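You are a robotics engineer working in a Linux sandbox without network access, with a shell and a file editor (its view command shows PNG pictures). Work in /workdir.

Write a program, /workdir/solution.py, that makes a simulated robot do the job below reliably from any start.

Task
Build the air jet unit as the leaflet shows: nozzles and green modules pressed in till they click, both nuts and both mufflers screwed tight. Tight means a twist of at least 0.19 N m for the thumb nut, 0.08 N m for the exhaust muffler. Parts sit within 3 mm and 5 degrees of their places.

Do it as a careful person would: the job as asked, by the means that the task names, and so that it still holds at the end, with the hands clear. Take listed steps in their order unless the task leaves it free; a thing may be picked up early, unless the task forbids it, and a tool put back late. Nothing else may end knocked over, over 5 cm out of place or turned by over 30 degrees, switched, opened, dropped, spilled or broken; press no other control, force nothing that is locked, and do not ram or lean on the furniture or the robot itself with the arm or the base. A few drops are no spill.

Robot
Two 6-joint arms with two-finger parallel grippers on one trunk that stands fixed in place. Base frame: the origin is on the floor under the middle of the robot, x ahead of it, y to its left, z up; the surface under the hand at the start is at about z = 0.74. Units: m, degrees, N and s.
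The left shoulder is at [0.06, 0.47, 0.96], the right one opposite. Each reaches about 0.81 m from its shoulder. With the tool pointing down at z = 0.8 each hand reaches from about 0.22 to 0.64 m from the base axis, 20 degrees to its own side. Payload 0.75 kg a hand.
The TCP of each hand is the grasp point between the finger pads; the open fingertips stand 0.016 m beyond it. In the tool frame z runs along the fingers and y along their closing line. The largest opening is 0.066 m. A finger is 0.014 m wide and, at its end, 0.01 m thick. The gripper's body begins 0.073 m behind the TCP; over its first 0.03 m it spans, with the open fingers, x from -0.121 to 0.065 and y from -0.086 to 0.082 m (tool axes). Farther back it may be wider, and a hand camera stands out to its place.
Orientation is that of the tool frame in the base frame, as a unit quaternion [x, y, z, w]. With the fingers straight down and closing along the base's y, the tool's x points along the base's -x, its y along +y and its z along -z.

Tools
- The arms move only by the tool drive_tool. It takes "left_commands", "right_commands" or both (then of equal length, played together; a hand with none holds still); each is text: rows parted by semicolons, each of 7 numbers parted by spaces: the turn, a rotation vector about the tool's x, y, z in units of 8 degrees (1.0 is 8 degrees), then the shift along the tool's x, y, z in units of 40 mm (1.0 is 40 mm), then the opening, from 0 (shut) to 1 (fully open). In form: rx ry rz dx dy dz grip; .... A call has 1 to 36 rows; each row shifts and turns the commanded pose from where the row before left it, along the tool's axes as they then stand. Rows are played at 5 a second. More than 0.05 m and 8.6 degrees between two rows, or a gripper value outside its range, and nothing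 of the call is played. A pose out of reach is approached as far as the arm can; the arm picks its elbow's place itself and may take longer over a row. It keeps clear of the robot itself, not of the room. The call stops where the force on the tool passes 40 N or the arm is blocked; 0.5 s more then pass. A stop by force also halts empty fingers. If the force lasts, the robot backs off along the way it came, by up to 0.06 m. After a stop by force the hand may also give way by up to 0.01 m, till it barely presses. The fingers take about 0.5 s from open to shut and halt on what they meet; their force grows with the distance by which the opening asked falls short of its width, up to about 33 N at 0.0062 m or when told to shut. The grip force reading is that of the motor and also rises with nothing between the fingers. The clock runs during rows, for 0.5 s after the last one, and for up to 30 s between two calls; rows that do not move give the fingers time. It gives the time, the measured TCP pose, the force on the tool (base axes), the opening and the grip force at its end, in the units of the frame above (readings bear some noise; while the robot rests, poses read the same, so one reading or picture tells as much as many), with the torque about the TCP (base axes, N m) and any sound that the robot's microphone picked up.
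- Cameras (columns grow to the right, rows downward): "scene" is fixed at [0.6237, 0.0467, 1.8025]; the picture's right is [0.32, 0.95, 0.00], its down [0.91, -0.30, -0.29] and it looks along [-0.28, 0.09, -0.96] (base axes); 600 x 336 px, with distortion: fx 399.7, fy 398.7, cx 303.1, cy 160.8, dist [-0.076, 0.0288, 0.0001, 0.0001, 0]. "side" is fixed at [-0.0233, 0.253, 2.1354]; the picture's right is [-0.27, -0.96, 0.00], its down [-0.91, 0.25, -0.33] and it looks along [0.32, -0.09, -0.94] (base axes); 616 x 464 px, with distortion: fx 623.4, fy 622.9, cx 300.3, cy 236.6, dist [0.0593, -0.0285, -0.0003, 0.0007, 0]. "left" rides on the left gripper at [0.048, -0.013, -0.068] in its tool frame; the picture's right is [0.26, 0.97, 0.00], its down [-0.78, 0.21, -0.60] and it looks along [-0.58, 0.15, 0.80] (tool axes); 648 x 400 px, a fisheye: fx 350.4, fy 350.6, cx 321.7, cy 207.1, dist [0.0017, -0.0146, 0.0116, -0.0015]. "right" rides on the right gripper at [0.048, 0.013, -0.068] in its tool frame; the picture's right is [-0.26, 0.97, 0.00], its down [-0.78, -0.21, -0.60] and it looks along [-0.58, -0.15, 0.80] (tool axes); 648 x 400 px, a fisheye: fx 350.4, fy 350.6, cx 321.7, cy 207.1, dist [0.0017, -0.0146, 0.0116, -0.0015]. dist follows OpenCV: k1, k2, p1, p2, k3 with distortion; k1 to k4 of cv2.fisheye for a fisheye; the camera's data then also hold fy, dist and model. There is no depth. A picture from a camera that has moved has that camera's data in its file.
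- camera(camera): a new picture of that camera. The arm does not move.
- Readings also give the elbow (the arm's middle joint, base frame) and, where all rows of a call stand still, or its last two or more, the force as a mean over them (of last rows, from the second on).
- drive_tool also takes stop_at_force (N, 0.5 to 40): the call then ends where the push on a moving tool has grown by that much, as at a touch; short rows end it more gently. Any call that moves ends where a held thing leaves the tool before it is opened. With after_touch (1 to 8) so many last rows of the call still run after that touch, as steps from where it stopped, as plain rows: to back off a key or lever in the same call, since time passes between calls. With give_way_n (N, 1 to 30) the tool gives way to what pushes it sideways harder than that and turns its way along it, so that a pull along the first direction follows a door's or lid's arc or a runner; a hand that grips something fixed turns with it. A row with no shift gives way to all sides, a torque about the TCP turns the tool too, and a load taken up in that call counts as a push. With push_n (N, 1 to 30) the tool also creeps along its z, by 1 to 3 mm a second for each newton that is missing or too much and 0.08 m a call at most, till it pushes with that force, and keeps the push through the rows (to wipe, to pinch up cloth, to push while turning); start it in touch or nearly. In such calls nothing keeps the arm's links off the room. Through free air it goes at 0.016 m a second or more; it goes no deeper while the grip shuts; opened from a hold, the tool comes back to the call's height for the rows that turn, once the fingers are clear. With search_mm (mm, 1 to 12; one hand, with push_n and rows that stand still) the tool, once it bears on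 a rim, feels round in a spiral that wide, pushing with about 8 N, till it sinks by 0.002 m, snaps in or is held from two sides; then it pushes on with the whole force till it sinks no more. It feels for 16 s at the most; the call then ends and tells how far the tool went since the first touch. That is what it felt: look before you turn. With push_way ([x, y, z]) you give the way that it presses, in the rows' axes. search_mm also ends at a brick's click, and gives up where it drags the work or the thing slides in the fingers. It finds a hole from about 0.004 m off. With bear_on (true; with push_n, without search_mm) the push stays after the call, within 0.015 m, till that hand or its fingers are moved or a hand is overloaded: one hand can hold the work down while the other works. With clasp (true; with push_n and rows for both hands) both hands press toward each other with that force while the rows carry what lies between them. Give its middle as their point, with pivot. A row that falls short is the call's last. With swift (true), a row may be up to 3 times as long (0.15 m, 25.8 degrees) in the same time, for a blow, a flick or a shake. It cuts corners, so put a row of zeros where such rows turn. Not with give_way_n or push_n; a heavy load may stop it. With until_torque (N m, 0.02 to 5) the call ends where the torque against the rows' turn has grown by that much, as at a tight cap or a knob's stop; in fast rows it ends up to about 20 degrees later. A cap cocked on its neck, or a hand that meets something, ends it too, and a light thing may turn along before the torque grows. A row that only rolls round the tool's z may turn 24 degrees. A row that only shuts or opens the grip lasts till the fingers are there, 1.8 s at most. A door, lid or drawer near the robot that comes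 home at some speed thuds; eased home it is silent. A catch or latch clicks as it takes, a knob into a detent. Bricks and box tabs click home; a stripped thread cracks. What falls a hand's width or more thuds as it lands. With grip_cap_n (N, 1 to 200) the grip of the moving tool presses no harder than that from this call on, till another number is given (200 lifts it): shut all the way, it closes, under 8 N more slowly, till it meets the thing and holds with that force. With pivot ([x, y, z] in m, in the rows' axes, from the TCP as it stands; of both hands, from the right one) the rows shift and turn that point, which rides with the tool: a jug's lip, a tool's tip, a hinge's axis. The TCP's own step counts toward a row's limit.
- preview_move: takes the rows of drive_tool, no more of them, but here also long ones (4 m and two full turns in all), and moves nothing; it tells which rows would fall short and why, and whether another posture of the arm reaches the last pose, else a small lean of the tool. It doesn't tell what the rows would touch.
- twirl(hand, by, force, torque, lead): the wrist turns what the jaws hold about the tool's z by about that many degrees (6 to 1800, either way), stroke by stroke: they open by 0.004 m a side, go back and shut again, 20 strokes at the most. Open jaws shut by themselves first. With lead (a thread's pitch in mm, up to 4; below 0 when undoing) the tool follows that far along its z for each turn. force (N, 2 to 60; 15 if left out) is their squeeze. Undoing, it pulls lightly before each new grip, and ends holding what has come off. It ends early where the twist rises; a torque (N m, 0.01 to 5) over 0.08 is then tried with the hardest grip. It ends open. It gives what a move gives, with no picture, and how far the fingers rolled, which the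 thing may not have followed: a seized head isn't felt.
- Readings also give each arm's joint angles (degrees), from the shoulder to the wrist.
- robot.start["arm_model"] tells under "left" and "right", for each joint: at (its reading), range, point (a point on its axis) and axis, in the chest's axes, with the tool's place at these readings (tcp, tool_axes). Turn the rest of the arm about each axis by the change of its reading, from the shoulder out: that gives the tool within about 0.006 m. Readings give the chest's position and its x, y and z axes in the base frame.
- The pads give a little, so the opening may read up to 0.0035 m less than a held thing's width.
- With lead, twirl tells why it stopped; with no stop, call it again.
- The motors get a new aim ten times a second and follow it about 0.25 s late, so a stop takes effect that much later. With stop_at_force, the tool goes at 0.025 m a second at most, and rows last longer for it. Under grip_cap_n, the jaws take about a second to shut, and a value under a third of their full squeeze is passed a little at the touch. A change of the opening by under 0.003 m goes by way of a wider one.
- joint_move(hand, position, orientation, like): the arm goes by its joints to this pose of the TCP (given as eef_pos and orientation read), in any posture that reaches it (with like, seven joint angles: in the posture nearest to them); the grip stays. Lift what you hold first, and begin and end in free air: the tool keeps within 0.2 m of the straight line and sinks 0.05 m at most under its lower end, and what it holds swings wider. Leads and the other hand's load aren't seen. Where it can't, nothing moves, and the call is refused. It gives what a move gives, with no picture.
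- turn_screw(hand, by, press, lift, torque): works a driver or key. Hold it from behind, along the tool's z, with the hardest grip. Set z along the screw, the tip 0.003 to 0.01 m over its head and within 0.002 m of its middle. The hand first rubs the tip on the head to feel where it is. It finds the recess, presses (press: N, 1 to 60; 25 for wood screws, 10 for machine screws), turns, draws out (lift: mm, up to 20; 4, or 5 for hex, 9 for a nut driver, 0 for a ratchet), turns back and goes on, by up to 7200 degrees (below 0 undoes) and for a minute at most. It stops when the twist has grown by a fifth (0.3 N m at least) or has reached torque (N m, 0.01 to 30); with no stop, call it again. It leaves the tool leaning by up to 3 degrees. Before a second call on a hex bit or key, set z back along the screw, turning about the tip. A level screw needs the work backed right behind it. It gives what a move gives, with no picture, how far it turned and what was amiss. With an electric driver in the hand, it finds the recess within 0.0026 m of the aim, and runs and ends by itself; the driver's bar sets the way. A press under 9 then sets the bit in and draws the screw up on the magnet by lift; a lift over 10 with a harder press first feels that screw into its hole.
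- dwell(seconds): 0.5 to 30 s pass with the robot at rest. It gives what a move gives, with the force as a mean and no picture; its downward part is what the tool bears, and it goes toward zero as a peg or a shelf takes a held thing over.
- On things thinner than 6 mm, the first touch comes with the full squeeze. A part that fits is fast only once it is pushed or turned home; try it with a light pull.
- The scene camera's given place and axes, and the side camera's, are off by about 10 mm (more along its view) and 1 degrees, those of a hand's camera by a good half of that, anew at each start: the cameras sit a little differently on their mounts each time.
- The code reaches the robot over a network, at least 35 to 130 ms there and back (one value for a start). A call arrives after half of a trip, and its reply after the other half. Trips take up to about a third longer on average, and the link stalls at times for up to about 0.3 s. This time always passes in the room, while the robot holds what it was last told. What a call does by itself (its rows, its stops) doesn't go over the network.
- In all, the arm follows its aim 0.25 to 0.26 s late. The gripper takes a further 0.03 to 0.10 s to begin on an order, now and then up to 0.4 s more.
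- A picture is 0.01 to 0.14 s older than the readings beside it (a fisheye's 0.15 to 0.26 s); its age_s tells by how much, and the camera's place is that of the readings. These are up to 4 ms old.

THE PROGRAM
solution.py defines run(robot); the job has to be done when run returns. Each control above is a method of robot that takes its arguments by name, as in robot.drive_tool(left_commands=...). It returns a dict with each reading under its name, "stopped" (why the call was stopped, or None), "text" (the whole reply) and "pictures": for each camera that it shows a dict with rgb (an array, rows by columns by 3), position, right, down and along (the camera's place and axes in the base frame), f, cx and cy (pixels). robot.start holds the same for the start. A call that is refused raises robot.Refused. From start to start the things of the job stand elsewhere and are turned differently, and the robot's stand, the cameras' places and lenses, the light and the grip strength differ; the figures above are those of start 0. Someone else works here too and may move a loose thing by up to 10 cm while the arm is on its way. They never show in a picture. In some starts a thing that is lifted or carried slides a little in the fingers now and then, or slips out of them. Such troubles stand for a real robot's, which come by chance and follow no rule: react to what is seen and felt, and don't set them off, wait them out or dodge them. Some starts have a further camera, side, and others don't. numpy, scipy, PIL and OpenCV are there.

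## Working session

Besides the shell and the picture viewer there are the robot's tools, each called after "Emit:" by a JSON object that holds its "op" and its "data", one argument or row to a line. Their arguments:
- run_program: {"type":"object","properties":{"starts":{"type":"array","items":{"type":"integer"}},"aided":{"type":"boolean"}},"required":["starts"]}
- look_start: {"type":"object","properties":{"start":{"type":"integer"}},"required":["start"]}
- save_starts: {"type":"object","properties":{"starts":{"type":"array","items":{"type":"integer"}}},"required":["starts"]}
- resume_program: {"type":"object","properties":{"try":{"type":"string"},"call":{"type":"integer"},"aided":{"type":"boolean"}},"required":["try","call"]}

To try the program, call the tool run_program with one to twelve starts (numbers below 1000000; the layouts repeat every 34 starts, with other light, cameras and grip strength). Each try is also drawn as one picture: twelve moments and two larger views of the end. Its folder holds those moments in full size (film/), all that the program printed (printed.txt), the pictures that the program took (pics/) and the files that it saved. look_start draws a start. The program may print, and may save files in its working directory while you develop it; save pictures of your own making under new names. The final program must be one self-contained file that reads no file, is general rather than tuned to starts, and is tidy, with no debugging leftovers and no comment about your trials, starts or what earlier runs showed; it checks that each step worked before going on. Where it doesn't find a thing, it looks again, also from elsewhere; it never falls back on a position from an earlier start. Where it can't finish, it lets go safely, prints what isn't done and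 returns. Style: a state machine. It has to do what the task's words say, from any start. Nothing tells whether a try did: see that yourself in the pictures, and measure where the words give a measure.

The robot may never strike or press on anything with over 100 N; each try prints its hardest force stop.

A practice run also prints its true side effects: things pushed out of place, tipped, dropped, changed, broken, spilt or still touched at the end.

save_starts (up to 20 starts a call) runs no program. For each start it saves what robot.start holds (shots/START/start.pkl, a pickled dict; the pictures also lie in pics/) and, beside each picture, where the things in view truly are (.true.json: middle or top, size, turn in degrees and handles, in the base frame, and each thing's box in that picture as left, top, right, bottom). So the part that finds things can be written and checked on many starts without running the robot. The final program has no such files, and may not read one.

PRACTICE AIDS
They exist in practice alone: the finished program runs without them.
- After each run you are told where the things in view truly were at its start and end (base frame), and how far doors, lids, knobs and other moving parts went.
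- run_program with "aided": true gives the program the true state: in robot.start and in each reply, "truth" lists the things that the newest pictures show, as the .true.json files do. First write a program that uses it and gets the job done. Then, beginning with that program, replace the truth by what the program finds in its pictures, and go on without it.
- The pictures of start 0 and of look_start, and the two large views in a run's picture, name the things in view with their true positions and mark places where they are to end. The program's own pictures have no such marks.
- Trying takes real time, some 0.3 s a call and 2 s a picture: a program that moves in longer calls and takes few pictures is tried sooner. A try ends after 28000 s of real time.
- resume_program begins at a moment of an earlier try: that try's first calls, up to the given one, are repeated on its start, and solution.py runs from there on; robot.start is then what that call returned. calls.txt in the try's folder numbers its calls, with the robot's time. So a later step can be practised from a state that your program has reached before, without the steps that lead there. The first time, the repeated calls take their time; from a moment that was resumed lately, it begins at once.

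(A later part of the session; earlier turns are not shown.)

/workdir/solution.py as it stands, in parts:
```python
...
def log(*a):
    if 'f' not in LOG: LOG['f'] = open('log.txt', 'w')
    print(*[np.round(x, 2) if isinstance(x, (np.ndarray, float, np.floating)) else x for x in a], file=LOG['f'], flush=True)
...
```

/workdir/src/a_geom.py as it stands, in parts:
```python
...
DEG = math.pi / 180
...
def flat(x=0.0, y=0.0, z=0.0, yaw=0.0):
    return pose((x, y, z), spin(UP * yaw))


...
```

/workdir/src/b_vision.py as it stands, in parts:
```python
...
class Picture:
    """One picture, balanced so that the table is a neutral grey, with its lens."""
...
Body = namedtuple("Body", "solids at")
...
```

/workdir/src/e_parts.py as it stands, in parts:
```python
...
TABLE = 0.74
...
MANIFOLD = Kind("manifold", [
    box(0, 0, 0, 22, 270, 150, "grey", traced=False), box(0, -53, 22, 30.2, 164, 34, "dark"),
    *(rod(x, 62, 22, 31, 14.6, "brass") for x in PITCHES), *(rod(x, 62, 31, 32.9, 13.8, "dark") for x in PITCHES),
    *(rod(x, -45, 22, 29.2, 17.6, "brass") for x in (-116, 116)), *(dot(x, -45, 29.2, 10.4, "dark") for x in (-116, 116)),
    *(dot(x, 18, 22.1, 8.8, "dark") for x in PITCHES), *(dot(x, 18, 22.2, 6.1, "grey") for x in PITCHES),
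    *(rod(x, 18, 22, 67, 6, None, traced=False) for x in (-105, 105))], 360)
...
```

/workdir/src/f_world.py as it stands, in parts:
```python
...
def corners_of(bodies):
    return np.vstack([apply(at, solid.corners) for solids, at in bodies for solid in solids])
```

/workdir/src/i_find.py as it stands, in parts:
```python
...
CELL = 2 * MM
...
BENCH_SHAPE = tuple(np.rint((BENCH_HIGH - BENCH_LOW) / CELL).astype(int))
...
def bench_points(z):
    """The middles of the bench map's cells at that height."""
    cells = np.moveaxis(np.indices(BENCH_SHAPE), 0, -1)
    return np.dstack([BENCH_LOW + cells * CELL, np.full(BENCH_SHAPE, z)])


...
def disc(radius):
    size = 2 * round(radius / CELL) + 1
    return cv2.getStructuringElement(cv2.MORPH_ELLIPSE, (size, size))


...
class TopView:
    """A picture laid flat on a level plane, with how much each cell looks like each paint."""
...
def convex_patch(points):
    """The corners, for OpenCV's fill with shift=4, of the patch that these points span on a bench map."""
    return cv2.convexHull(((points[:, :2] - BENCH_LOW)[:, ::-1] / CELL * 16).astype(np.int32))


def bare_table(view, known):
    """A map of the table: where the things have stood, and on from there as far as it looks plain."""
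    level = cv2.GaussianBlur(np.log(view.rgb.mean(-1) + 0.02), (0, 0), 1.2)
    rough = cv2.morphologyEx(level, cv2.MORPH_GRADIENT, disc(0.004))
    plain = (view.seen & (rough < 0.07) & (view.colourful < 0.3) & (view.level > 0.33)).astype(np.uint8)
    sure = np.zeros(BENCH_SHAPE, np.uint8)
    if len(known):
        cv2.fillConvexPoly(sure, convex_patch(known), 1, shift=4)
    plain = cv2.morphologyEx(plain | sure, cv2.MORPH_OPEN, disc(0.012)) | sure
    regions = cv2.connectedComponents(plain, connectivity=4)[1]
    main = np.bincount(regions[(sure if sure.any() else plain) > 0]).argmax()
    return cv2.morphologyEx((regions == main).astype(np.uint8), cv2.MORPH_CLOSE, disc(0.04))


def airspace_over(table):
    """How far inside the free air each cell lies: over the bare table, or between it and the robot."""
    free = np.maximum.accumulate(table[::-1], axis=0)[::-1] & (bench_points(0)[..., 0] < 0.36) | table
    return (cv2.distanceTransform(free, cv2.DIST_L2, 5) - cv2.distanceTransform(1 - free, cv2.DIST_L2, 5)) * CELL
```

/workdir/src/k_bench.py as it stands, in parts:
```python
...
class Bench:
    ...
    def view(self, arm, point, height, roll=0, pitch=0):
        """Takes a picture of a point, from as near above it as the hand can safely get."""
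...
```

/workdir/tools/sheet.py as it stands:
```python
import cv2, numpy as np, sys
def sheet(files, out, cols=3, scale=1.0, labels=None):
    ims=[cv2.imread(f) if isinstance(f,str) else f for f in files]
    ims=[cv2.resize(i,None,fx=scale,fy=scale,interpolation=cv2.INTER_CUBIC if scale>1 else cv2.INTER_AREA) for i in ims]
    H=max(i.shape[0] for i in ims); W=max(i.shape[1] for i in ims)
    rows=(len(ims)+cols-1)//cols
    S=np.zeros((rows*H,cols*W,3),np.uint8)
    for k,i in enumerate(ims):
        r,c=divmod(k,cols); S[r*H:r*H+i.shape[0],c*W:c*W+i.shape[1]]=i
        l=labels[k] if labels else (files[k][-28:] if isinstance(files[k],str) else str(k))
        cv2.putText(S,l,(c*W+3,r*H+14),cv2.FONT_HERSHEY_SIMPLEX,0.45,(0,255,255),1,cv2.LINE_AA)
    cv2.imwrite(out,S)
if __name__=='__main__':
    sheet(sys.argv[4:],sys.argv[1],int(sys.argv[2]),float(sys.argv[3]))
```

Emit:
{"op": "run_program", "data": {
  "starts": [1,4,6,8,10,11,14,15]
}}

```text
start 1: the program ran to its end; ended at 1526 s after 885 calls; force stops 0; side effects: none; picture: runs/017_start1/film.png
truly, at the start (base frame, m): valve manifold middle [0.378, 0.212, 0.773], turned -100.0 degrees; solenoid valve middle [0.337, 0.42, 0.756], turned -152.0 degrees; solenoid valve middle [0.411, 0.419, 0.756], turned 96.0 degrees; solenoid valve middle [0.434, 0.526, 0.756], turned -43.0 degrees; solenoid valve middle [0.513, 0.453, 0.756], turned -161.0 degrees; clamp bar middle [0.543, 0.275, 0.745], turned 96.0 degrees; driver module middle [0.457, -0.038, 0.764], turned -97.0 degrees; air nozzle middle [0.512, -0.044, 0.763], turned 173.0 degrees; driver module middle [0.452, -0.083, 0.764], turned -97.0 degrees; air nozzle middle [0.506, -0.09, 0.763], turned 173.0 degrees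; driver module middle [0.446, -0.129, 0.764], turned -97.0 degrees; air nozzle middle [0.501, -0.135, 0.763], turned 173.0 degrees; driver module middle [0.441, -0.175, 0.764], turned -97.0 degrees; air nozzle middle [0.495, -0.181, 0.763], turned 173.0 degrees; thumb nut middle [0.576, 0.051, 0.748], turned 90.0 degrees; exhaust muffler middle [0.559, -0.073, 0.765], turned 173.0 degrees
truly, at the end (base frame, m): valve manifold middle [0.377, 0.212, 0.773], turned -99.0 degrees; solenoid valve middle [0.391, 0.273, 0.777], turned -99.0 degrees; solenoid valve middle [0.384, 0.232, 0.777], turned -101.0 degrees; solenoid valve middle [0.371, 0.149, 0.777], turned -100.0 degrees; solenoid valve middle [0.378, 0.191, 0.777], turned -99.0 degrees; clamp bar middle [0.393, 0.21, 0.79], turned -99.0 degrees; driver module middle [0.333, 0.283, 0.78], turned -100.0 degrees; air nozzle middle [0.446, 0.264, 0.782], turned -129.0 degrees; driver module middle [0.327, 0.241, 0.78], turned -99.0 degrees; air nozzle middle [0.44, 0.223, 0.783], turned 139.0 degrees; driver module middle [0.32, 0.2, 0.78], turned -99.0 degrees; air nozzle middle [0.433, 0.181, 0.782], turned -84.0 degrees; driver module middle [0.313, 0.158, 0.78], turned -100.0 degrees; air nozzle middle [0.426, 0.14, 0.783], turned 66.0 degrees; thumb nut middle [0.376, 0.105, 0.803], turned 88.0 degrees; exhaust muffler middle [0.349, 0.334, 0.781], turned -159.0 degrees
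SETBACK call 195 set_down something is in the way of the nozzle
SETBACK call 205 set_down something is in the way of the nozzle
SETBACK call 285 lift the valve has left the fingers
END calls 885 t 1526.3 pics 187 left 0

start 4: the program ran to its end; ended at 1417 s after 837 calls; force stops 0; side effects: none; picture: runs/017_start4/film.png
truly, at the start (base frame, m): valve manifold middle [0.367, 0.191, 0.773], turned -90.0 degrees; solenoid valve middle [0.475, 0.603, 0.756], turned -36.0 degrees; solenoid valve middle [0.252, 0.374, 0.756], turned 169.0 degrees; solenoid valve middle [0.496, 0.427, 0.756], turned 151.0 degrees; solenoid valve middle [0.393, 0.453, 0.756], turned -47.0 degrees; clamp bar middle [0.542, 0.26, 0.745], turned 87.0 degrees; driver module middle [0.418, 0.005, 0.764], turned -94.0 degrees; air nozzle middle [0.473, 0.001, 0.763], turned 176.0 degrees; driver module middle [0.415, -0.041, 0.764], turned -94.0 degrees; air nozzle middle [0.469, -0.045, 0.763], turned 176.0 degrees; driver module middle [0.411, -0.087, 0.764], turned -94.0 degrees; air nozzle middle [0.466, -0.091, 0.763], turned 176.0 degrees; driver module middle [0.408, -0.132, 0.764], turned -94.0 degrees; air nozzle middle [0.462, -0.137, 0.763], turned 176.0 degrees; thumb nut middle [0.481, 0.277, 0.748], turned -116.0 degrees; exhaust muffler middle [0.521, -0.026, 0.765], turned 176.0 degrees
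truly, at the end (base frame, m): valve manifold middle [0.367, 0.191, 0.773], turned -89.0 degrees; solenoid valve middle [0.371, 0.17, 0.777], turned -89.0 degrees; solenoid valve middle [0.37, 0.253, 0.777], turned -89.0 degrees; solenoid valve middle [0.372, 0.127, 0.777], turned -89.0 degrees; solenoid valve middle [0.371, 0.211, 0.777], turned -89.0 degrees; clamp bar middle [0.383, 0.19, 0.79], turned -89.0 degrees; driver module middle [0.311, 0.253, 0.78], turned -89.0 degrees; air nozzle middle [0.426, 0.254, 0.783], turned -164.0 degrees; driver module middle [0.312, 0.211, 0.78], turned -89.0 degrees; air nozzle middle [0.426, 0.212, 0.783], turned 150.0 degrees; driver module middle [0.312, 0.169, 0.78], turned -89.0 degrees; air nozzle middle [0.427, 0.17, 0.783], turned 151.0 degrees; driver module middle [0.313, 0.127, 0.78], turned -89.0 degrees; air nozzle middle [0.427, 0.128, 0.782], turned -149.0 degrees; thumb nut middle [0.381, 0.296, 0.803], turned -97.0 degrees; exhaust muffler middle [0.318, 0.306, 0.781], turned -150.0 degrees
SETBACK call 30 survey the tray was not found
SETBACK call 354 sink the bar did not go into its seat
END calls 837 t 1416.7 pics 181 left 0

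start 6: the program ran to its end; ended at 1595 s after 941 calls; force stops 0; side effects: none; picture: runs/017_start6/film.png
truly, at the start (base frame, m): valve manifold middle [0.354, 0.148, 0.773], turned 90.0 degrees; solenoid valve middle [0.551, 0.304, 0.756], turned 47.0 degrees; solenoid valve middle [0.368, 0.494, 0.756], turned 156.0 degrees; solenoid valve middle [0.385, 0.386, 0.756], turned -137.0 degrees; solenoid valve middle [0.467, 0.423, 0.756], turned 27.0 degrees; clamp bar middle [0.521, 0.142, 0.745], turned 123.0 degrees; driver module middle [0.282, -0.118, 0.764], turned -64.0 degrees; air nozzle middle [0.331, -0.094, 0.763], turned -154.0 degrees; driver module middle [0.302, -0.159, 0.764], turned -64.0 degrees; air nozzle middle [0.351, -0.135, 0.763], turned -154.0 degrees; driver module middle [0.322, -0.201, 0.764], turned -64.0 degrees; air nozzle middle [0.371, -0.177, 0.763], turned -154.0 degrees; driver module middle [0.342, -0.242, 0.764], turned -64.0 degrees; air nozzle middle [0.392, -0.218, 0.763], turned -154.0 degrees; thumb nut middle [0.561, -0.159, 0.748], turned -136.0 degrees; exhaust muffler middle [0.386, -0.093, 0.765], turned -154.0 degrees
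truly, at the end (base frame, m): valve manifold middle [0.354, 0.148, 0.773], turned 90.0 degrees; solenoid valve middle [0.35, 0.211, 0.777], turned 90.0 degrees; solenoid valve middle [0.35, 0.085, 0.777], turned 90.0 degrees; solenoid valve middle [0.349, 0.126, 0.777], turned 88.0 degrees; solenoid valve middle [0.35, 0.168, 0.777], turned 90.0 degrees; clamp bar middle [0.337, 0.147, 0.79], turned 90.0 degrees; driver module middle [0.409, 0.085, 0.78], turned 90.0 degrees; air nozzle middle [0.294, 0.085, 0.782], turned -165.0 degrees; driver module middle [0.409, 0.127, 0.78], turned 91.0 degrees; air nozzle middle [0.294, 0.126, 0.783], turned -150.0 degrees; driver module middle [0.409, 0.169, 0.78], turned -90.0 degrees; air nozzle middle [0.294, 0.169, 0.783], turned -165.0 degrees; driver module middle [0.409, 0.211, 0.78], turned 90.0 degrees; air nozzle middle [0.294, 0.211, 0.783], turned -77.0 degrees; thumb nut middle [0.338, 0.253, 0.803], turned -125.0 degrees; exhaust muffler middle [0.401, 0.032, 0.781], turned -135.0 degrees
END calls 941 t 1594.9 pics 186 left 0

start 8: the program ran to its end; ended at 1298 s after 796 calls; force stops 0; side effects: none; picture: runs/017_start8/film.png
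truly, at the start (base frame, m): valve manifold middle [0.394, 0.203, 0.773], turned 92.0 degrees; solenoid valve middle [0.627, 0.429, 0.756], turned 76.0 degrees; solenoid valve middle [0.336, 0.461, 0.756], turned -41.0 degrees; solenoid valve middle [0.566, 0.169, 0.756], turned 23.0 degrees; solenoid valve middle [0.43, 0.413, 0.756], turned -41.0 degrees; clamp bar middle [0.506, 0.31, 0.745], turned -90.0 degrees; driver module middle [0.338, 0.017, 0.764], turned -89.0 degrees; air nozzle middle [0.393, 0.019, 0.763], turned -179.0 degrees; driver module middle [0.339, -0.029, 0.764], turned -89.0 degrees; air nozzle middle [0.394, -0.027, 0.763], turned -179.0 degrees; driver module middle [0.34, -0.075, 0.764], turned -89.0 degrees; air nozzle middle [0.395, -0.073, 0.763], turned -179.0 degrees; driver module middle [0.341, -0.12, 0.764], turned -89.0 degrees; air nozzle middle [0.396, -0.119, 0.763], turned -179.0 degrees; thumb nut middle [0.605, 0.008, 0.748], turned -58.0 degrees; exhaust muffler middle [0.443, -0.003, 0.765], turned -179.0 degrees
truly, at the end (base frame, m): valve manifold middle [0.394, 0.202, 0.773], turned 92.0 degrees; solenoid valve middle [0.389, 0.223, 0.777], turned 91.0 degrees; solenoid valve middle [0.392, 0.139, 0.777], turned 91.0 degrees; solenoid valve middle [0.388, 0.265, 0.777], turned 92.0 degrees; solenoid valve middle [0.391, 0.181, 0.777], turned 91.0 degrees; clamp bar middle [0.378, 0.202, 0.79], turned -89.0 degrees; driver module middle [0.451, 0.141, 0.78], turned -91.0 degrees; air nozzle middle [0.335, 0.138, 0.783], turned -133.0 degrees; driver module middle [0.45, 0.183, 0.78], turned -88.0 degrees; air nozzle middle [0.334, 0.18, 0.783], turned -148.0 degrees; driver module middle [0.449, 0.225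, 0.78], turned -88.0 degrees; air nozzle middle [0.333, 0.222, 0.783], turned 153.0 degrees; driver module middle [0.447, 0.267, 0.78], turned -88.0 degrees; air nozzle middle [0.332, 0.264, 0.783], turned 167.0 degrees; thumb nut middle [0.381, 0.097, 0.803], turned 1.0 degrees; exhaust muffler middle [0.444, 0.088, 0.781], turned 157.0 degrees
SETBACK call 279 set_down something is in the way of the nut
END calls 796 t 1298.2 pics 158 left 0

start 10: the program ran to its end; ended at 1507 s after 889 calls; force stops 0; side effects: none; picture: runs/017_start10/film.png
truly, at the start (base frame, m): valve manifold middle [0.373, 0.211, 0.773], turned -89.0 degrees; solenoid valve middle [0.35, 0.606, 0.756], turned 78.0 degrees; solenoid valve middle [0.384, 0.462, 0.756], turned 98.0 degrees; solenoid valve middle [0.657, 0.519, 0.756], turned -152.0 degrees; solenoid valve middle [0.312, 0.396, 0.756], turned -69.0 degrees; clamp bar middle [0.571, 0.326, 0.745], turned 103.0 degrees; driver module middle [0.395, -0.017, 0.764], turned -103.0 degrees; air nozzle middle [0.449, -0.029, 0.763], turned 167.0 degrees; driver module middle [0.385, -0.062, 0.764], turned -103.0 degrees; air nozzle middle [0.439, -0.074, 0.763], turned 167.0 degrees; driver module middle [0.375, -0.107, 0.764], turned -103.0 degrees; air nozzle middle [0.429, -0.119, 0.763], turned 167.0 degrees; driver module middle [0.365, -0.152, 0.764], turned -103.0 degrees; air nozzle middle [0.419, -0.164, 0.763], turned 167.0 degrees; thumb nut middle [0.642, -0.111, 0.748], turned 164.0 degrees; exhaust muffler middle [0.492, -0.062, 0.765], turned 167.0 degrees
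truly, at the end (base frame, m): valve manifold middle [0.372, 0.211, 0.773], turned -89.0 degrees; solenoid valve middle [0.376, 0.232, 0.777], turned -90.0 degrees; solenoid valve middle [0.377, 0.19, 0.777], turned -89.0 degrees; solenoid valve middle [0.377, 0.148, 0.777], turned -89.0 degrees; solenoid valve middle [0.376, 0.274, 0.777], turned -89.0 degrees; clamp bar middle [0.388, 0.211, 0.79], turned 91.0 degrees; driver module middle [0.316, 0.274, 0.78], turned -89.0 degrees; air nozzle middle [0.431, 0.275, 0.783], turned -165.0 degrees; driver module middle [0.317, 0.232, 0.78], turned -89.0 degrees; air nozzle middle [0.432, 0.233, 0.782], turned 134.0 degrees; driver module middle [0.318, 0.19, 0.78], turned -89.0 degrees; air nozzle middle [0.432, 0.191, 0.782], turned -178.0 degrees; driver module middle [0.318, 0.148, 0.78], turned -89.0 degrees; air nozzle middle [0.433, 0.149, 0.782], turned -149.0 degrees; thumb nut middle [0.389, 0.106, 0.803], turned 114.0 degrees; exhaust muffler middle [0.324, 0.327, 0.781], turned -143.0 degrees
END calls 889 t 1506.8 pics 187 left 0

start 11: the program ran to its end; ended at 528 s after 229 calls; force stops 0; side effects: none; picture: runs/017_start11/film.png
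truly, at the start (base frame, m): valve manifold middle [0.47, 0.14, 0.773], turned 2.0 degrees; solenoid valve middle [0.421, 0.372, 0.756], turned -12.0 degrees; solenoid valve middle [0.568, 0.332, 0.756], turned 87.0 degrees; solenoid valve middle [0.466, 0.458, 0.756], turned 62.0 degrees; solenoid valve middle [0.667, 0.162, 0.756], turned 77.0 degrees; clamp bar middle [0.662, 0.36, 0.745], turned -73.0 degrees; driver module middle [0.353, 0.009, 0.764], turned -86.0 degrees; air nozzle middle [0.408, 0.013, 0.763], turned -176.0 degrees; driver module middle [0.356, -0.036, 0.764], turned -86.0 degrees; air nozzle middle [0.411, -0.033, 0.763], turned -176.0 degrees; driver module middle [0.359, -0.082, 0.764], turned -86.0 degrees; air nozzle middle [0.414, -0.079, 0.763], turned -176.0 degrees; driver module middle [0.362, -0.128, 0.764], turned -86.0 degrees; air nozzle middle [0.417, -0.125, 0.763], turned -176.0 degrees; thumb nut middle [0.547, -0.041, 0.748], turned -54.0 degrees; exhaust muffler middle [0.46, -0.007, 0.765], turned -176.0 degrees
truly, at the end (base frame, m): valve manifold middle [0.47, 0.14, 0.773], turned 2.0 degrees; solenoid valve middle [0.421, 0.372, 0.756], turned -12.0 degrees; solenoid valve middle [0.568, 0.332, 0.756], turned 87.0 degrees; solenoid valve middle [0.466, 0.458, 0.756], turned 62.0 degrees; solenoid valve middle [0.667, 0.162, 0.756], turned 77.0 degrees; clamp bar middle [0.662, 0.36, 0.745], turned -73.0 degrees; driver module middle [0.353, 0.009, 0.764], turned -86.0 degrees; air nozzle middle [0.408, 0.013, 0.763], turned -176.0 degrees; driver module middle [0.356, -0.036, 0.764], turned -86.0 degrees; air nozzle middle [0.411, -0.033, 0.763], turned -176.0 degrees; driver module middle [0.359, -0.082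, 0.764], turned -86.0 degrees; air nozzle middle [0.414, -0.079, 0.763], turned -176.0 degrees; driver module middle [0.362, -0.128, 0.764], turned -86.0 degrees; air nozzle middle [0.417, -0.125, 0.763], turned -176.0 degrees; thumb nut middle [0.547, -0.041, 0.748], turned -54.0 degrees; exhaust muffler middle [0.46, -0.007, 0.765], turned -176.0 degrees
SETBACK call 27 survey the manifold was not found
SETBACK call 52 survey the manifold was not found
SETBACK call 77 survey the manifold was not found
SETBACK call 102 survey the manifold was not found
SETBACK call 127 survey the manifold was not found
SETBACK call 152 survey the manifold was not found
SETBACK call 177 survey the manifold was not found
SETBACK call 202 survey the manifold was not found
SETBACK call 227 survey the manifold was not found
Stopped, since the manifold was not found. Not done: fit nozzle, fit nozzle, fit nozzle, fit nozzle, fit valve, fit valve, fit valve, fit valve, fit bar, fit nut, fit nut, run down nut, tighten nut, tighten nut, tighten nut, fit module, fit module, fit module, fit module, fit muffler, fit muffler, tighten muffler, tighten muffler.
END calls 229 t 528.1 pics 72 left 23

start 14: the program ran to its end; ended at 1065 s after 499 calls; force stops 0; side effects: none; picture: runs/017_start14/film.png
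truly, at the start (base frame, m): valve manifold middle [0.333, 0.158, 0.773], turned -105.0 degrees; solenoid valve middle [0.502, 0.228, 0.756], turned -93.0 degrees; solenoid valve middle [0.36, 0.449, 0.756], turned -101.0 degrees; solenoid valve middle [0.455, 0.445, 0.756], turned 178.0 degrees; solenoid valve middle [0.385, 0.516, 0.756], turned -53.0 degrees; clamp bar middle [0.569, 0.292, 0.745], turned -94.0 degrees; driver module middle [0.328, -0.056, 0.764], turned -88.0 degrees; air nozzle middle [0.383, -0.053, 0.763], turned -178.0 degrees; driver module middle [0.329, -0.102, 0.764], turned -88.0 degrees; air nozzle middle [0.384, -0.099, 0.763], turned -178.0 degrees; driver module middle [0.331, -0.148, 0.764], turned -88.0 degrees; air nozzle middle [0.386, -0.145, 0.763], turned -178.0 degrees; driver module middle [0.333, -0.194, 0.764], turned -88.0 degrees; air nozzle middle [0.388, -0.191, 0.763], turned -178.0 degrees; thumb nut middle [0.483, 0.074, 0.748], turned 21.0 degrees; exhaust muffler middle [0.433, -0.074, 0.765], turned -178.0 degrees
truly, at the end (base frame, m): valve manifold middle [0.333, 0.158, 0.773], turned -105.0 degrees; solenoid valve middle [0.321, 0.096, 0.777], turned -105.0 degrees; solenoid valve middle [0.352, 0.218, 0.778], turned -103.0 degrees; solenoid valve middle [0.331, 0.137, 0.777], turned -103.0 degrees; solenoid valve middle [0.343, 0.178, 0.777], turned -105.0 degrees; clamp bar middle [0.343, 0.155, 0.794], turned 79.0 degrees; driver module middle [0.328, -0.057, 0.764], turned -88.0 degrees; air nozzle middle [0.407, 0.204, 0.783], turned -135.0 degrees; driver module middle [0.329, -0.103, 0.764], turned -88.0 degrees; air nozzle middle [0.396, 0.163, 0.783], turned 105.0 degrees; driver module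 middle [0.33, -0.149, 0.764], turned -88.0 degrees; air nozzle middle [0.386, 0.123, 0.783], turned -176.0 degrees; driver module middle [0.331, -0.195, 0.764], turned -88.0 degrees; air nozzle middle [0.375, 0.082, 0.783], turned -135.0 degrees; thumb nut middle [0.483, 0.074, 0.748], turned 21.0 degrees; exhaust muffler middle [0.433, -0.077, 0.765], turned -178.0 degrees
SETBACK call 319 sink the bar did not go into its seat
SETBACK call 321 recover the bar has left the fingers
SETBACK call 347 search the bar was not found
SETBACK call 372 search the bar was not found
SETBACK call 397 search the bar was not found
SETBACK call 422 search the bar was not found
SETBACK call 447 search the bar was not found
SETBACK call 472 search the bar was not found
SETBACK call 497 search the bar was not found
Stopped, since the bar was not found. Not done: fit bar, fit nut, fit nut, run down nut, tighten nut, tighten nut, tighten nut, fit module, fit module, fit module, fit module, fit muffler, fit muffler, tighten muffler, tighten muffler.
END calls 499 t 1065.1 pics 143 left 15

start 15: the program ran to its end; ended at 1837 s after 1122 calls; force stops 0; side effects: none; picture: runs/017_start15/film.png
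truly, at the start (base frame, m): valve manifold middle [0.464, 0.152, 0.773], turned -80.0 degrees; solenoid valve middle [0.376, 0.528, 0.756], turned -111.0 degrees; solenoid valve middle [0.653, 0.132, 0.756], turned -17.0 degrees; solenoid valve middle [0.623, 0.021, 0.756], turned 57.0 degrees; solenoid valve middle [0.539, 0.351, 0.756], turned 94.0 degrees; clamp bar middle [0.522, 0.463, 0.745], turned 5.0 degrees; driver module middle [0.361, -0.087, 0.764], turned -68.0 degrees; air nozzle middle [0.411, -0.066, 0.763], turned -158.0 degrees; driver module middle [0.378, -0.129, 0.764], turned -68.0 degrees; air nozzle middle [0.429, -0.109, 0.763], turned -158.0 degrees; driver module middle [0.395, -0.172, 0.764], turned -68.0 degrees; air nozzle middle [0.446, -0.151, 0.763], turned -158.0 degrees; driver module middle [0.413, -0.214, 0.764], turned -68.0 degrees; air nozzle middle [0.464, -0.194, 0.763], turned -158.0 degrees; thumb nut middle [0.601, 0.21, 0.748], turned 83.0 degrees; exhaust muffler middle [0.466, -0.068, 0.765], turned -158.0 degrees
truly, at the end (base frame, m): valve manifold middle [0.462, 0.151, 0.773], turned -81.0 degrees; solenoid valve middle [0.456, 0.214, 0.777], turned -81.0 degrees; solenoid valve middle [0.476, 0.09, 0.777], turned -81.0 degrees; solenoid valve middle [0.47, 0.131, 0.777], turned -80.0 degrees; solenoid valve middle [0.463, 0.173, 0.777], turned -81.0 degrees; clamp bar middle [0.478, 0.154, 0.79], turned 99.0 degrees; driver module middle [0.398, 0.204, 0.78], turned -81.0 degrees; air nozzle middle [0.511, 0.223, 0.783], turned -172.0 degrees; driver module middle [0.405, 0.163, 0.78], turned -81.0 degrees; air nozzle middle [0.518, 0.182, 0.782], turned 145.0 degrees; driver module middle [0.412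, 0.121, 0.78], turned -81.0 degrees; air nozzle middle [0.525, 0.14, 0.783], turned 159.0 degrees; driver module middle [0.419, 0.08, 0.78], turned 99.0 degrees; air nozzle middle [0.532, 0.099, 0.783], turned -125.0 degrees; thumb nut middle [0.461, 0.257, 0.803], turned 96.0 degrees; exhaust muffler middle [0.397, 0.258, 0.781], turned -126.0 degrees
END calls 1122 t 1837.0 pics 193 left 0
```

View /workdir/runs/017_start6/film.png

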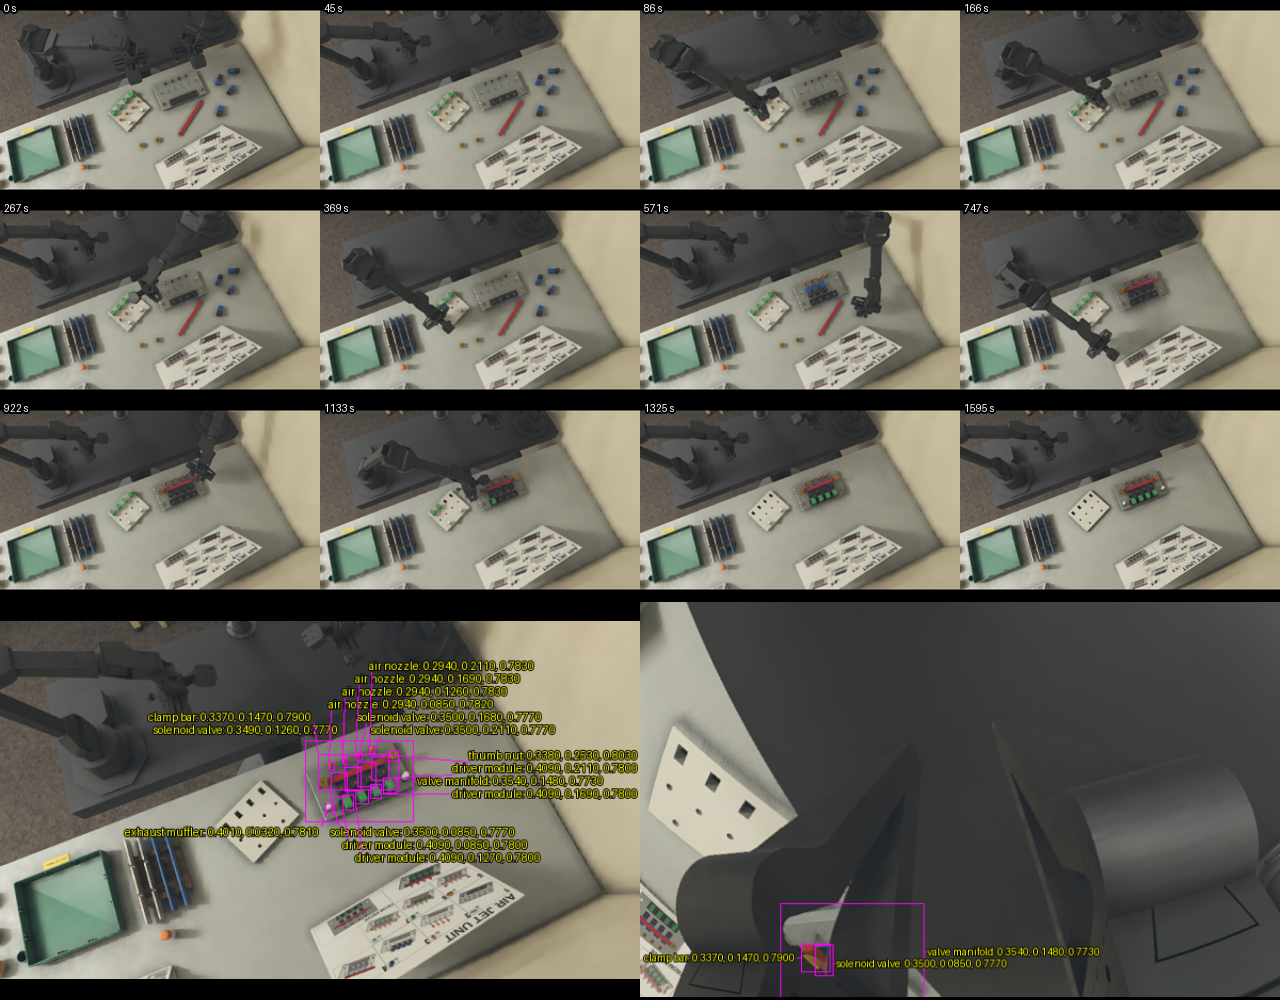

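```bash
cd /workdir; cp solution.py /tmp/sol_017.py; cat > tools/lg.sh <<'E'
#!/bin/bash
# lg.sh run from to [width]: log between two call numbers, without joint lines
awk -v a=$2 -v b=$3 '/^ +J /{n=$2; next} /^STATE/{n=$4} n>=a && n<=b' /workdir/runs/$1/log.txt | sed 's/the commanded pose is now the measured one//; s/ tool went since the first touch//' | cut -c1-${4:-150}
E
chmod +x tools/lg.sh; tools/lg.sh 017_start11 0 12; tools/lg.sh 017_start4 6 28 | head -30
```

```text
STATE survey call 2 t 1.7 fit nozzle
   sighted manifold 0.5 0.47 0.14 5.0
   sighted manifold 0.5 0.48 0.04 185.0
   sighted manifold 0.5 0.48 0.04 185.0
   sighted manifold 0.5 0.47 0.14 5.0
   pic 1 call 10 right
   sighted manifold 0.68 0.46 0.11 0.0
   sighted manifold 0.57 0.44 0.01 175.0
   pic 2 call 13 left
   sighted manifold 0.49 0.51 0.14 0.0
   pic 1 call 8 left
   sighted manifold 0.77 0.26 0.2 90.0
   sighted manifold 0.75 0.37 0.19 265.0
   sighted manifold 0.48 0.22 -0.0 265.0
   obs manifold 0.94 385 [  5.33  -4.14 -11.56] [ 2.66 -1.38 -3.24]
   obs manifold 0.7 172 [ 3.09 10.79 -9.56] [ 1.76 -0.12 -3.28]
   obs manifold 0.93 384 [  2.08   8.11 -11.43] [ 2.85 -1.42  1.83]
   obs manifold 0.15 27 [-1.42 64.57 -2.96] [6.16 2.1  1.37]
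   obs manifold 0.94 385 [  5.33  -4.14 -11.56] [ 2.66 -1.38 -3.24]
found manifold [367.83 197.81] -89.62
   sighted tray 0.48 0.47 -0.05 355.0
   sighted tray 0.45 0.47 -0.05 355.0
   pic 2 call 13 right
   sighted tray 0.66 0.46 -0.06 355.0
   sighted tray 0.52 0.35 -0.05 180.0
   pic 3 call 16 left
   sighted tray 0.52 0.47 -0.05 355.0
   sighted tray 0.46 0.36 -0.04 175.0
   pic 4 call 18 left
   pic 5 call 20 left
   pic 6 call 23 right
   sighted tray 0.79 0.46 -0.06 355.0
   sighted tray 0.56 0.35 -0.05 175.0
   pic 7 call 26 left
   pic 8 call 28 left
   sighted tray 0.46 0.46 -0.05 355.0
```

```bash
cd /workdir && cat > tools/pic.py <<'E'
import sys,json,glob; sys.path[:0]=['/workdir/src','/workdir/tools']
from k_bench import *
from PIL import Image
from sheet import sheet
def load(path):
    j=json.load(open(path+'.json')); j['rgb']=np.array(Image.open(path+'.png').convert('RGB')); return Picture(j)
def pics(run,cam=''):
    return sorted((p[:-4] for p in glob.glob(f'/workdir/runs/{run}/pics/*{cam}.png')),key=lambda p:int(p.split('/')[-1].split('_')[0]))
def flatview(p,known=np.zeros((0,3))):
    v=TopView(p,p.given,TABLE)
    t=bare_table(v,known)
    im=np.clip(v.rgb[...,::-1]*255*v.seen[...,None],0,255).astype(np.uint8).copy()
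    c,_=cv2.findContours(t,cv2.RETR_LIST,cv2.CHAIN_APPROX_NONE); cv2.drawContours(im,c,-1,(0,255,255),1)
    return np.ascontiguousarray(im[::-1,::-1])
E
cat > /tmp/v1.py <<'E'
import sys; sys.path[:0]=['/workdir/tools']
from pic import *
a=flatview(load(pics('017_start11','scene')[1]))
b=flatview(load(pics('017_start4','scene')[1]),corners_of([Body(MANIFOLD.solids,flat(.368,.198,TABLE,-90*DEG))]))
sheet([a,b],'/workdir/v/a.png',2,0.9,['11','4'])
E
python3 /tmp/v1.py
```

```text
(no output)
```

View /workdir/v/a.png

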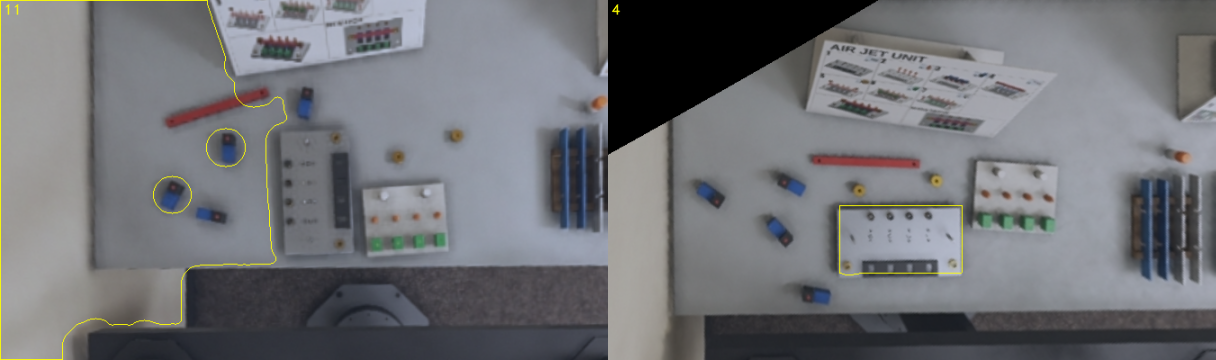

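```bash
cd /workdir && cat > /tmp/e3.py <<'E'
s=open('/workdir/src/i_find.py').read()
a=s.index('def bare_table'); b=s.index('def airspace_over')
s=s[:a]+'''def bare_table(view, known):
    """A map of the table: where the things have stood, and on from there as far as it looks plain and alike."""
    soft = cv2.GaussianBlur(view.rgb, (0, 0), 1.2) + 0.02
    rough = cv2.morphologyEx(np.log(soft.mean(-1)), cv2.MORPH_GRADIENT, disc(0.004))
    plain = view.seen & (rough < 0.07) & (view.colourful < 0.3) & (view.level > 0.33)
    ahead = (np.abs(bench_points(0)[..., :2] - [0.45, 0.1]) < [0.12, 0.35]).all(-1)
    tint = np.log(soft[..., 0] / soft[..., 2])
    plain &= np.abs(tint - np.median(tint[plain & ahead])) < 0.08
    sure = np.zeros(BENCH_SHAPE, np.uint8)
    if len(known):
        cv2.fillConvexPoly(sure, convex_patch(known), 1, shift=4)
    regions = cv2.connectedComponents(cv2.morphologyEx(plain.astype(np.uint8), cv2.MORPH_OPEN, disc(0.012)), connectivity=4)[1]
    wide = np.flatnonzero(np.bincount(regions[ahead])[1:] * CELL ** 2 > 0.005) + 1
    return cv2.morphologyEx(np.isin(regions, wide).astype(np.uint8) | sure, cv2.MORPH_CLOSE, disc(0.04))


'''+s[b:]
open('/workdir/src/i_find.py','w').write(s)
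E
python3 /tmp/e3.py; cat > /tmp/v1.py <<'E'
import sys; sys.path[:0]=['/workdir/tools']
from pic import *
runs=['017_start%d'%k for k in (1,4,6,8,10,11,14,15)]+['014_start5','013_start2','013_start31','008_start22']
ims=[]
for r in runs:
    f=pics(r,'scene'); ims.append(flatview(load(f[min(1,len(f)-1)])))
sheet(ims,'/workdir/v/a.png',3,0.62,runs)
E
python3 /tmp/v1.py
```

```text
(no output)
```

View /workdir/v/a.png

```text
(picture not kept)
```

```bash
cd /workdir && tools/lg.sh 017_start14 296 322 170; echo; tools/lg.sh 017_start4 340 375 170
```

```text
   settled 2 [ 0.8  -0.89 -0.58] [-0.09 -0.19  0.16]
   shut 17.3 28.6 [0.7 0.  0.1]
STATE lift call 298 t 575.9 fit bar
   pic 77 call 300 left
   load bar 1.0 134 [-0.07  0.14  0.57] [-0.43 -0.41  0.09] 
STATE carry call 300 t 578.1 fit bar
   drop 1.55 [351.92 149.34 785.3 ] True
STATE align call 300 t 578.1 fit bar
   pic 78 call 302 left
   obs manifold 0.9 387 [-0.96  0.29 -0.13] [-0.08  0.15  0.04]
   load bar 0.98 130 [-0.02  0.08  0.05] [-0.2  -0.12 -0.  ] 
   unsettled [-0.57  0.83  0.56] [ 0.58  0.54 -0.05]
   pic 79 call 310 left
   obs manifold 0.9 378 [-0.42 -0.04 -0.06] [-0.13  0.04 -0.03]
   load bar 0.98 131 [-0.07  0.1   0.13] [-0.28 -0.13  0.04] 
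   aligned [-0.48 -0.23  0.62  0.4   0.46  0.02]
STATE sink call 310 t 596.8 fit bar
   lower 19.38 21.7 [-0.9 -0.7  6.1]
   lower 14.88 21.7 [-2.   1.  13.9]
   STOP left [-2.4  1.4 -0.7] the left: [-0.0008, 0.0024, -0.006] | stopped in row 3 (left hand): it sank and bears again, or is held from two sides; 
   pressed 7 15.36
   lower 10.86 15.36 [-1.3  0.1  8.8]
   STOP left [-1.4  1.7 -0.2] the left: [-0.004, -0.0003, -0.007] | stopped in row 3 (left hand): it sank and bears again, or is held from two sides; 
   pressed 7 8.22
   lower 3.72 8.22 [0.5 0.2 9.6]
   pic 80 call 319 left
   obs manifold 0.86 374 [-0.05 -0.15  0.  ] [-0.12  0.07 -0.  ]
   load bar 0.83 106 [0.41 0.36 1.2 ] [-1.32 -3.85 -0.53] 
   sunk [ 2.52  6.    7.42 -1.2  -3.98  3.48]
SETBACK call 319 sink the bar did not go into its seat
STATE recover call 319 t 622.1 fit bar
   STOP left [-0.3 -0.3  0.7] stopped in row 7 (left hand): the held thing left the tool; 
SETBACK call 321 recover the bar has left the fingers
STATE recover call 321 t 625.2 fit bar

   unsettled [ 0.33  0.69 -0.12] [-0.21 -0.74  0.37]
   pic 91 call 345 left
   obs manifold 0.95 393 [-0.43 -0.03 -0.46] [-0.17  0.22 -0.12]
   load bar 0.99 149 [-0.34  0.21 -0.77] [-0.31 -0.07  0.05] 
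   aligned [ 0.78  0.34 -0.6  -0.34 -0.84  0.26]
STATE sink call 345 t 613.6 fit bar
   lower 20.6 22.13 [0.  0.7 3. ]
   lower 16.1 21.12 [-2.7  2.1 10.4]
   STOP left [-3.1  2.7  6.8] the left: [-0.0012, 0.0001, -0.0004]
   pressed 7 20.98
   lower 16.48 20.84 [-1.2  3.  16. ]
   STOP left [-2.3  1.3  0.8] the left: [0.0021, 0.0037, -0.0123] | stopped in row 3 (left hand): it sank and bears again, or is held from two sides; 
   pressed 7 8.06
   lower 3.56 8.03 [-2.7  2.6 16.6]
   pic 92 call 354 left
   obs manifold 0.9 441 [-0.39  0.35 -0.46] [-0.2   0.23  0.08]
   load bar 0.98 131 [-0.25  0.39 -0.51] [-0.73 -0.54  0.31] 
   sunk [ 2.5   0.15  8.43  0.76 -0.12 -0.15]
SETBACK call 354 sink the bar did not go into its seat
STATE recover call 354 t 646.6 fit bar
STATE carry call 355 t 649.0 fit bar
   drop 1.58 [384.27 189.74 785.3 ] True
STATE align call 355 t 649.0 fit bar
   pic 93 call 357 left
   obs manifold 0.94 384 [-0.62 -0.16 -0.4 ] [-0.16  0.21 -0.07]
   load bar 0.94 142 [-0.5   0.17 -1.62] [-0.13  0.    0.09] 
   settled 5 [-0.4   0.29  1.46] [-0.04  0.66 -0.2 ]
   pic 94 call 365 left
   obs manifold 0.94 391 [-0.11 -0.18 -0.3 ] [-0.19  0.17 -0.02]
   load bar 0.99 148 [-0.45  0.25 -1.24] [-0.31 -0.19  0.15] 
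   aligned [ 0.18 -0.37  1.58 -0.3   0.57 -0.17]
STATE sink call 365 t 660.4 fit bar
   lower 18.42 17.09 [ 0.6 -0.2  0.9]
   lower 13.92 13.85 [1.9 0.1 1.4]
   lower 9.42 9.32 [ 2.1 -0.7  0.5]
   lower 4.92 8.79 [-0.5  2.2  9.5]
   STOP left [-1.2  1.3  0.2] the left: [0.0009, 0.0002, -0.0101] | stopped in row 3 (left hand): it sank and bears again, or is held from two sides; 
   pressed 7 -1.38
   pic 95 call 372 left
   obs manifold 0.9 436 [-0.46  0.18 -0.2 ] [-0.14  0.22  0.08]
   load bar 1.0 113 [-0.19  0.39 -0.7 ] [-0.69 -0.96  0.01] 
   sunk [ 1.59  0.48 -1.51  0.03 -0.15 -0.06]
STATE release call 372 t 672.5 fit bar
STATE review call 374 t 676.1 fit bar
   pic 96 call 375 left
   obs manifold 0.79 471 [-0.17 -0.72 -0.26] [-0.3   0.18  0.06]
   part bar 1.0 161 [-0.03 -0.11 -0.11] [-0.08 -0.24 -0.03]
STATE choose call 375 t 676.1 fit nut
   pick 0.1 left tilt 0.0 across 26 [482.12 274.49 761.  ]
STATE approach call 375 t 676.1 fit nut
```

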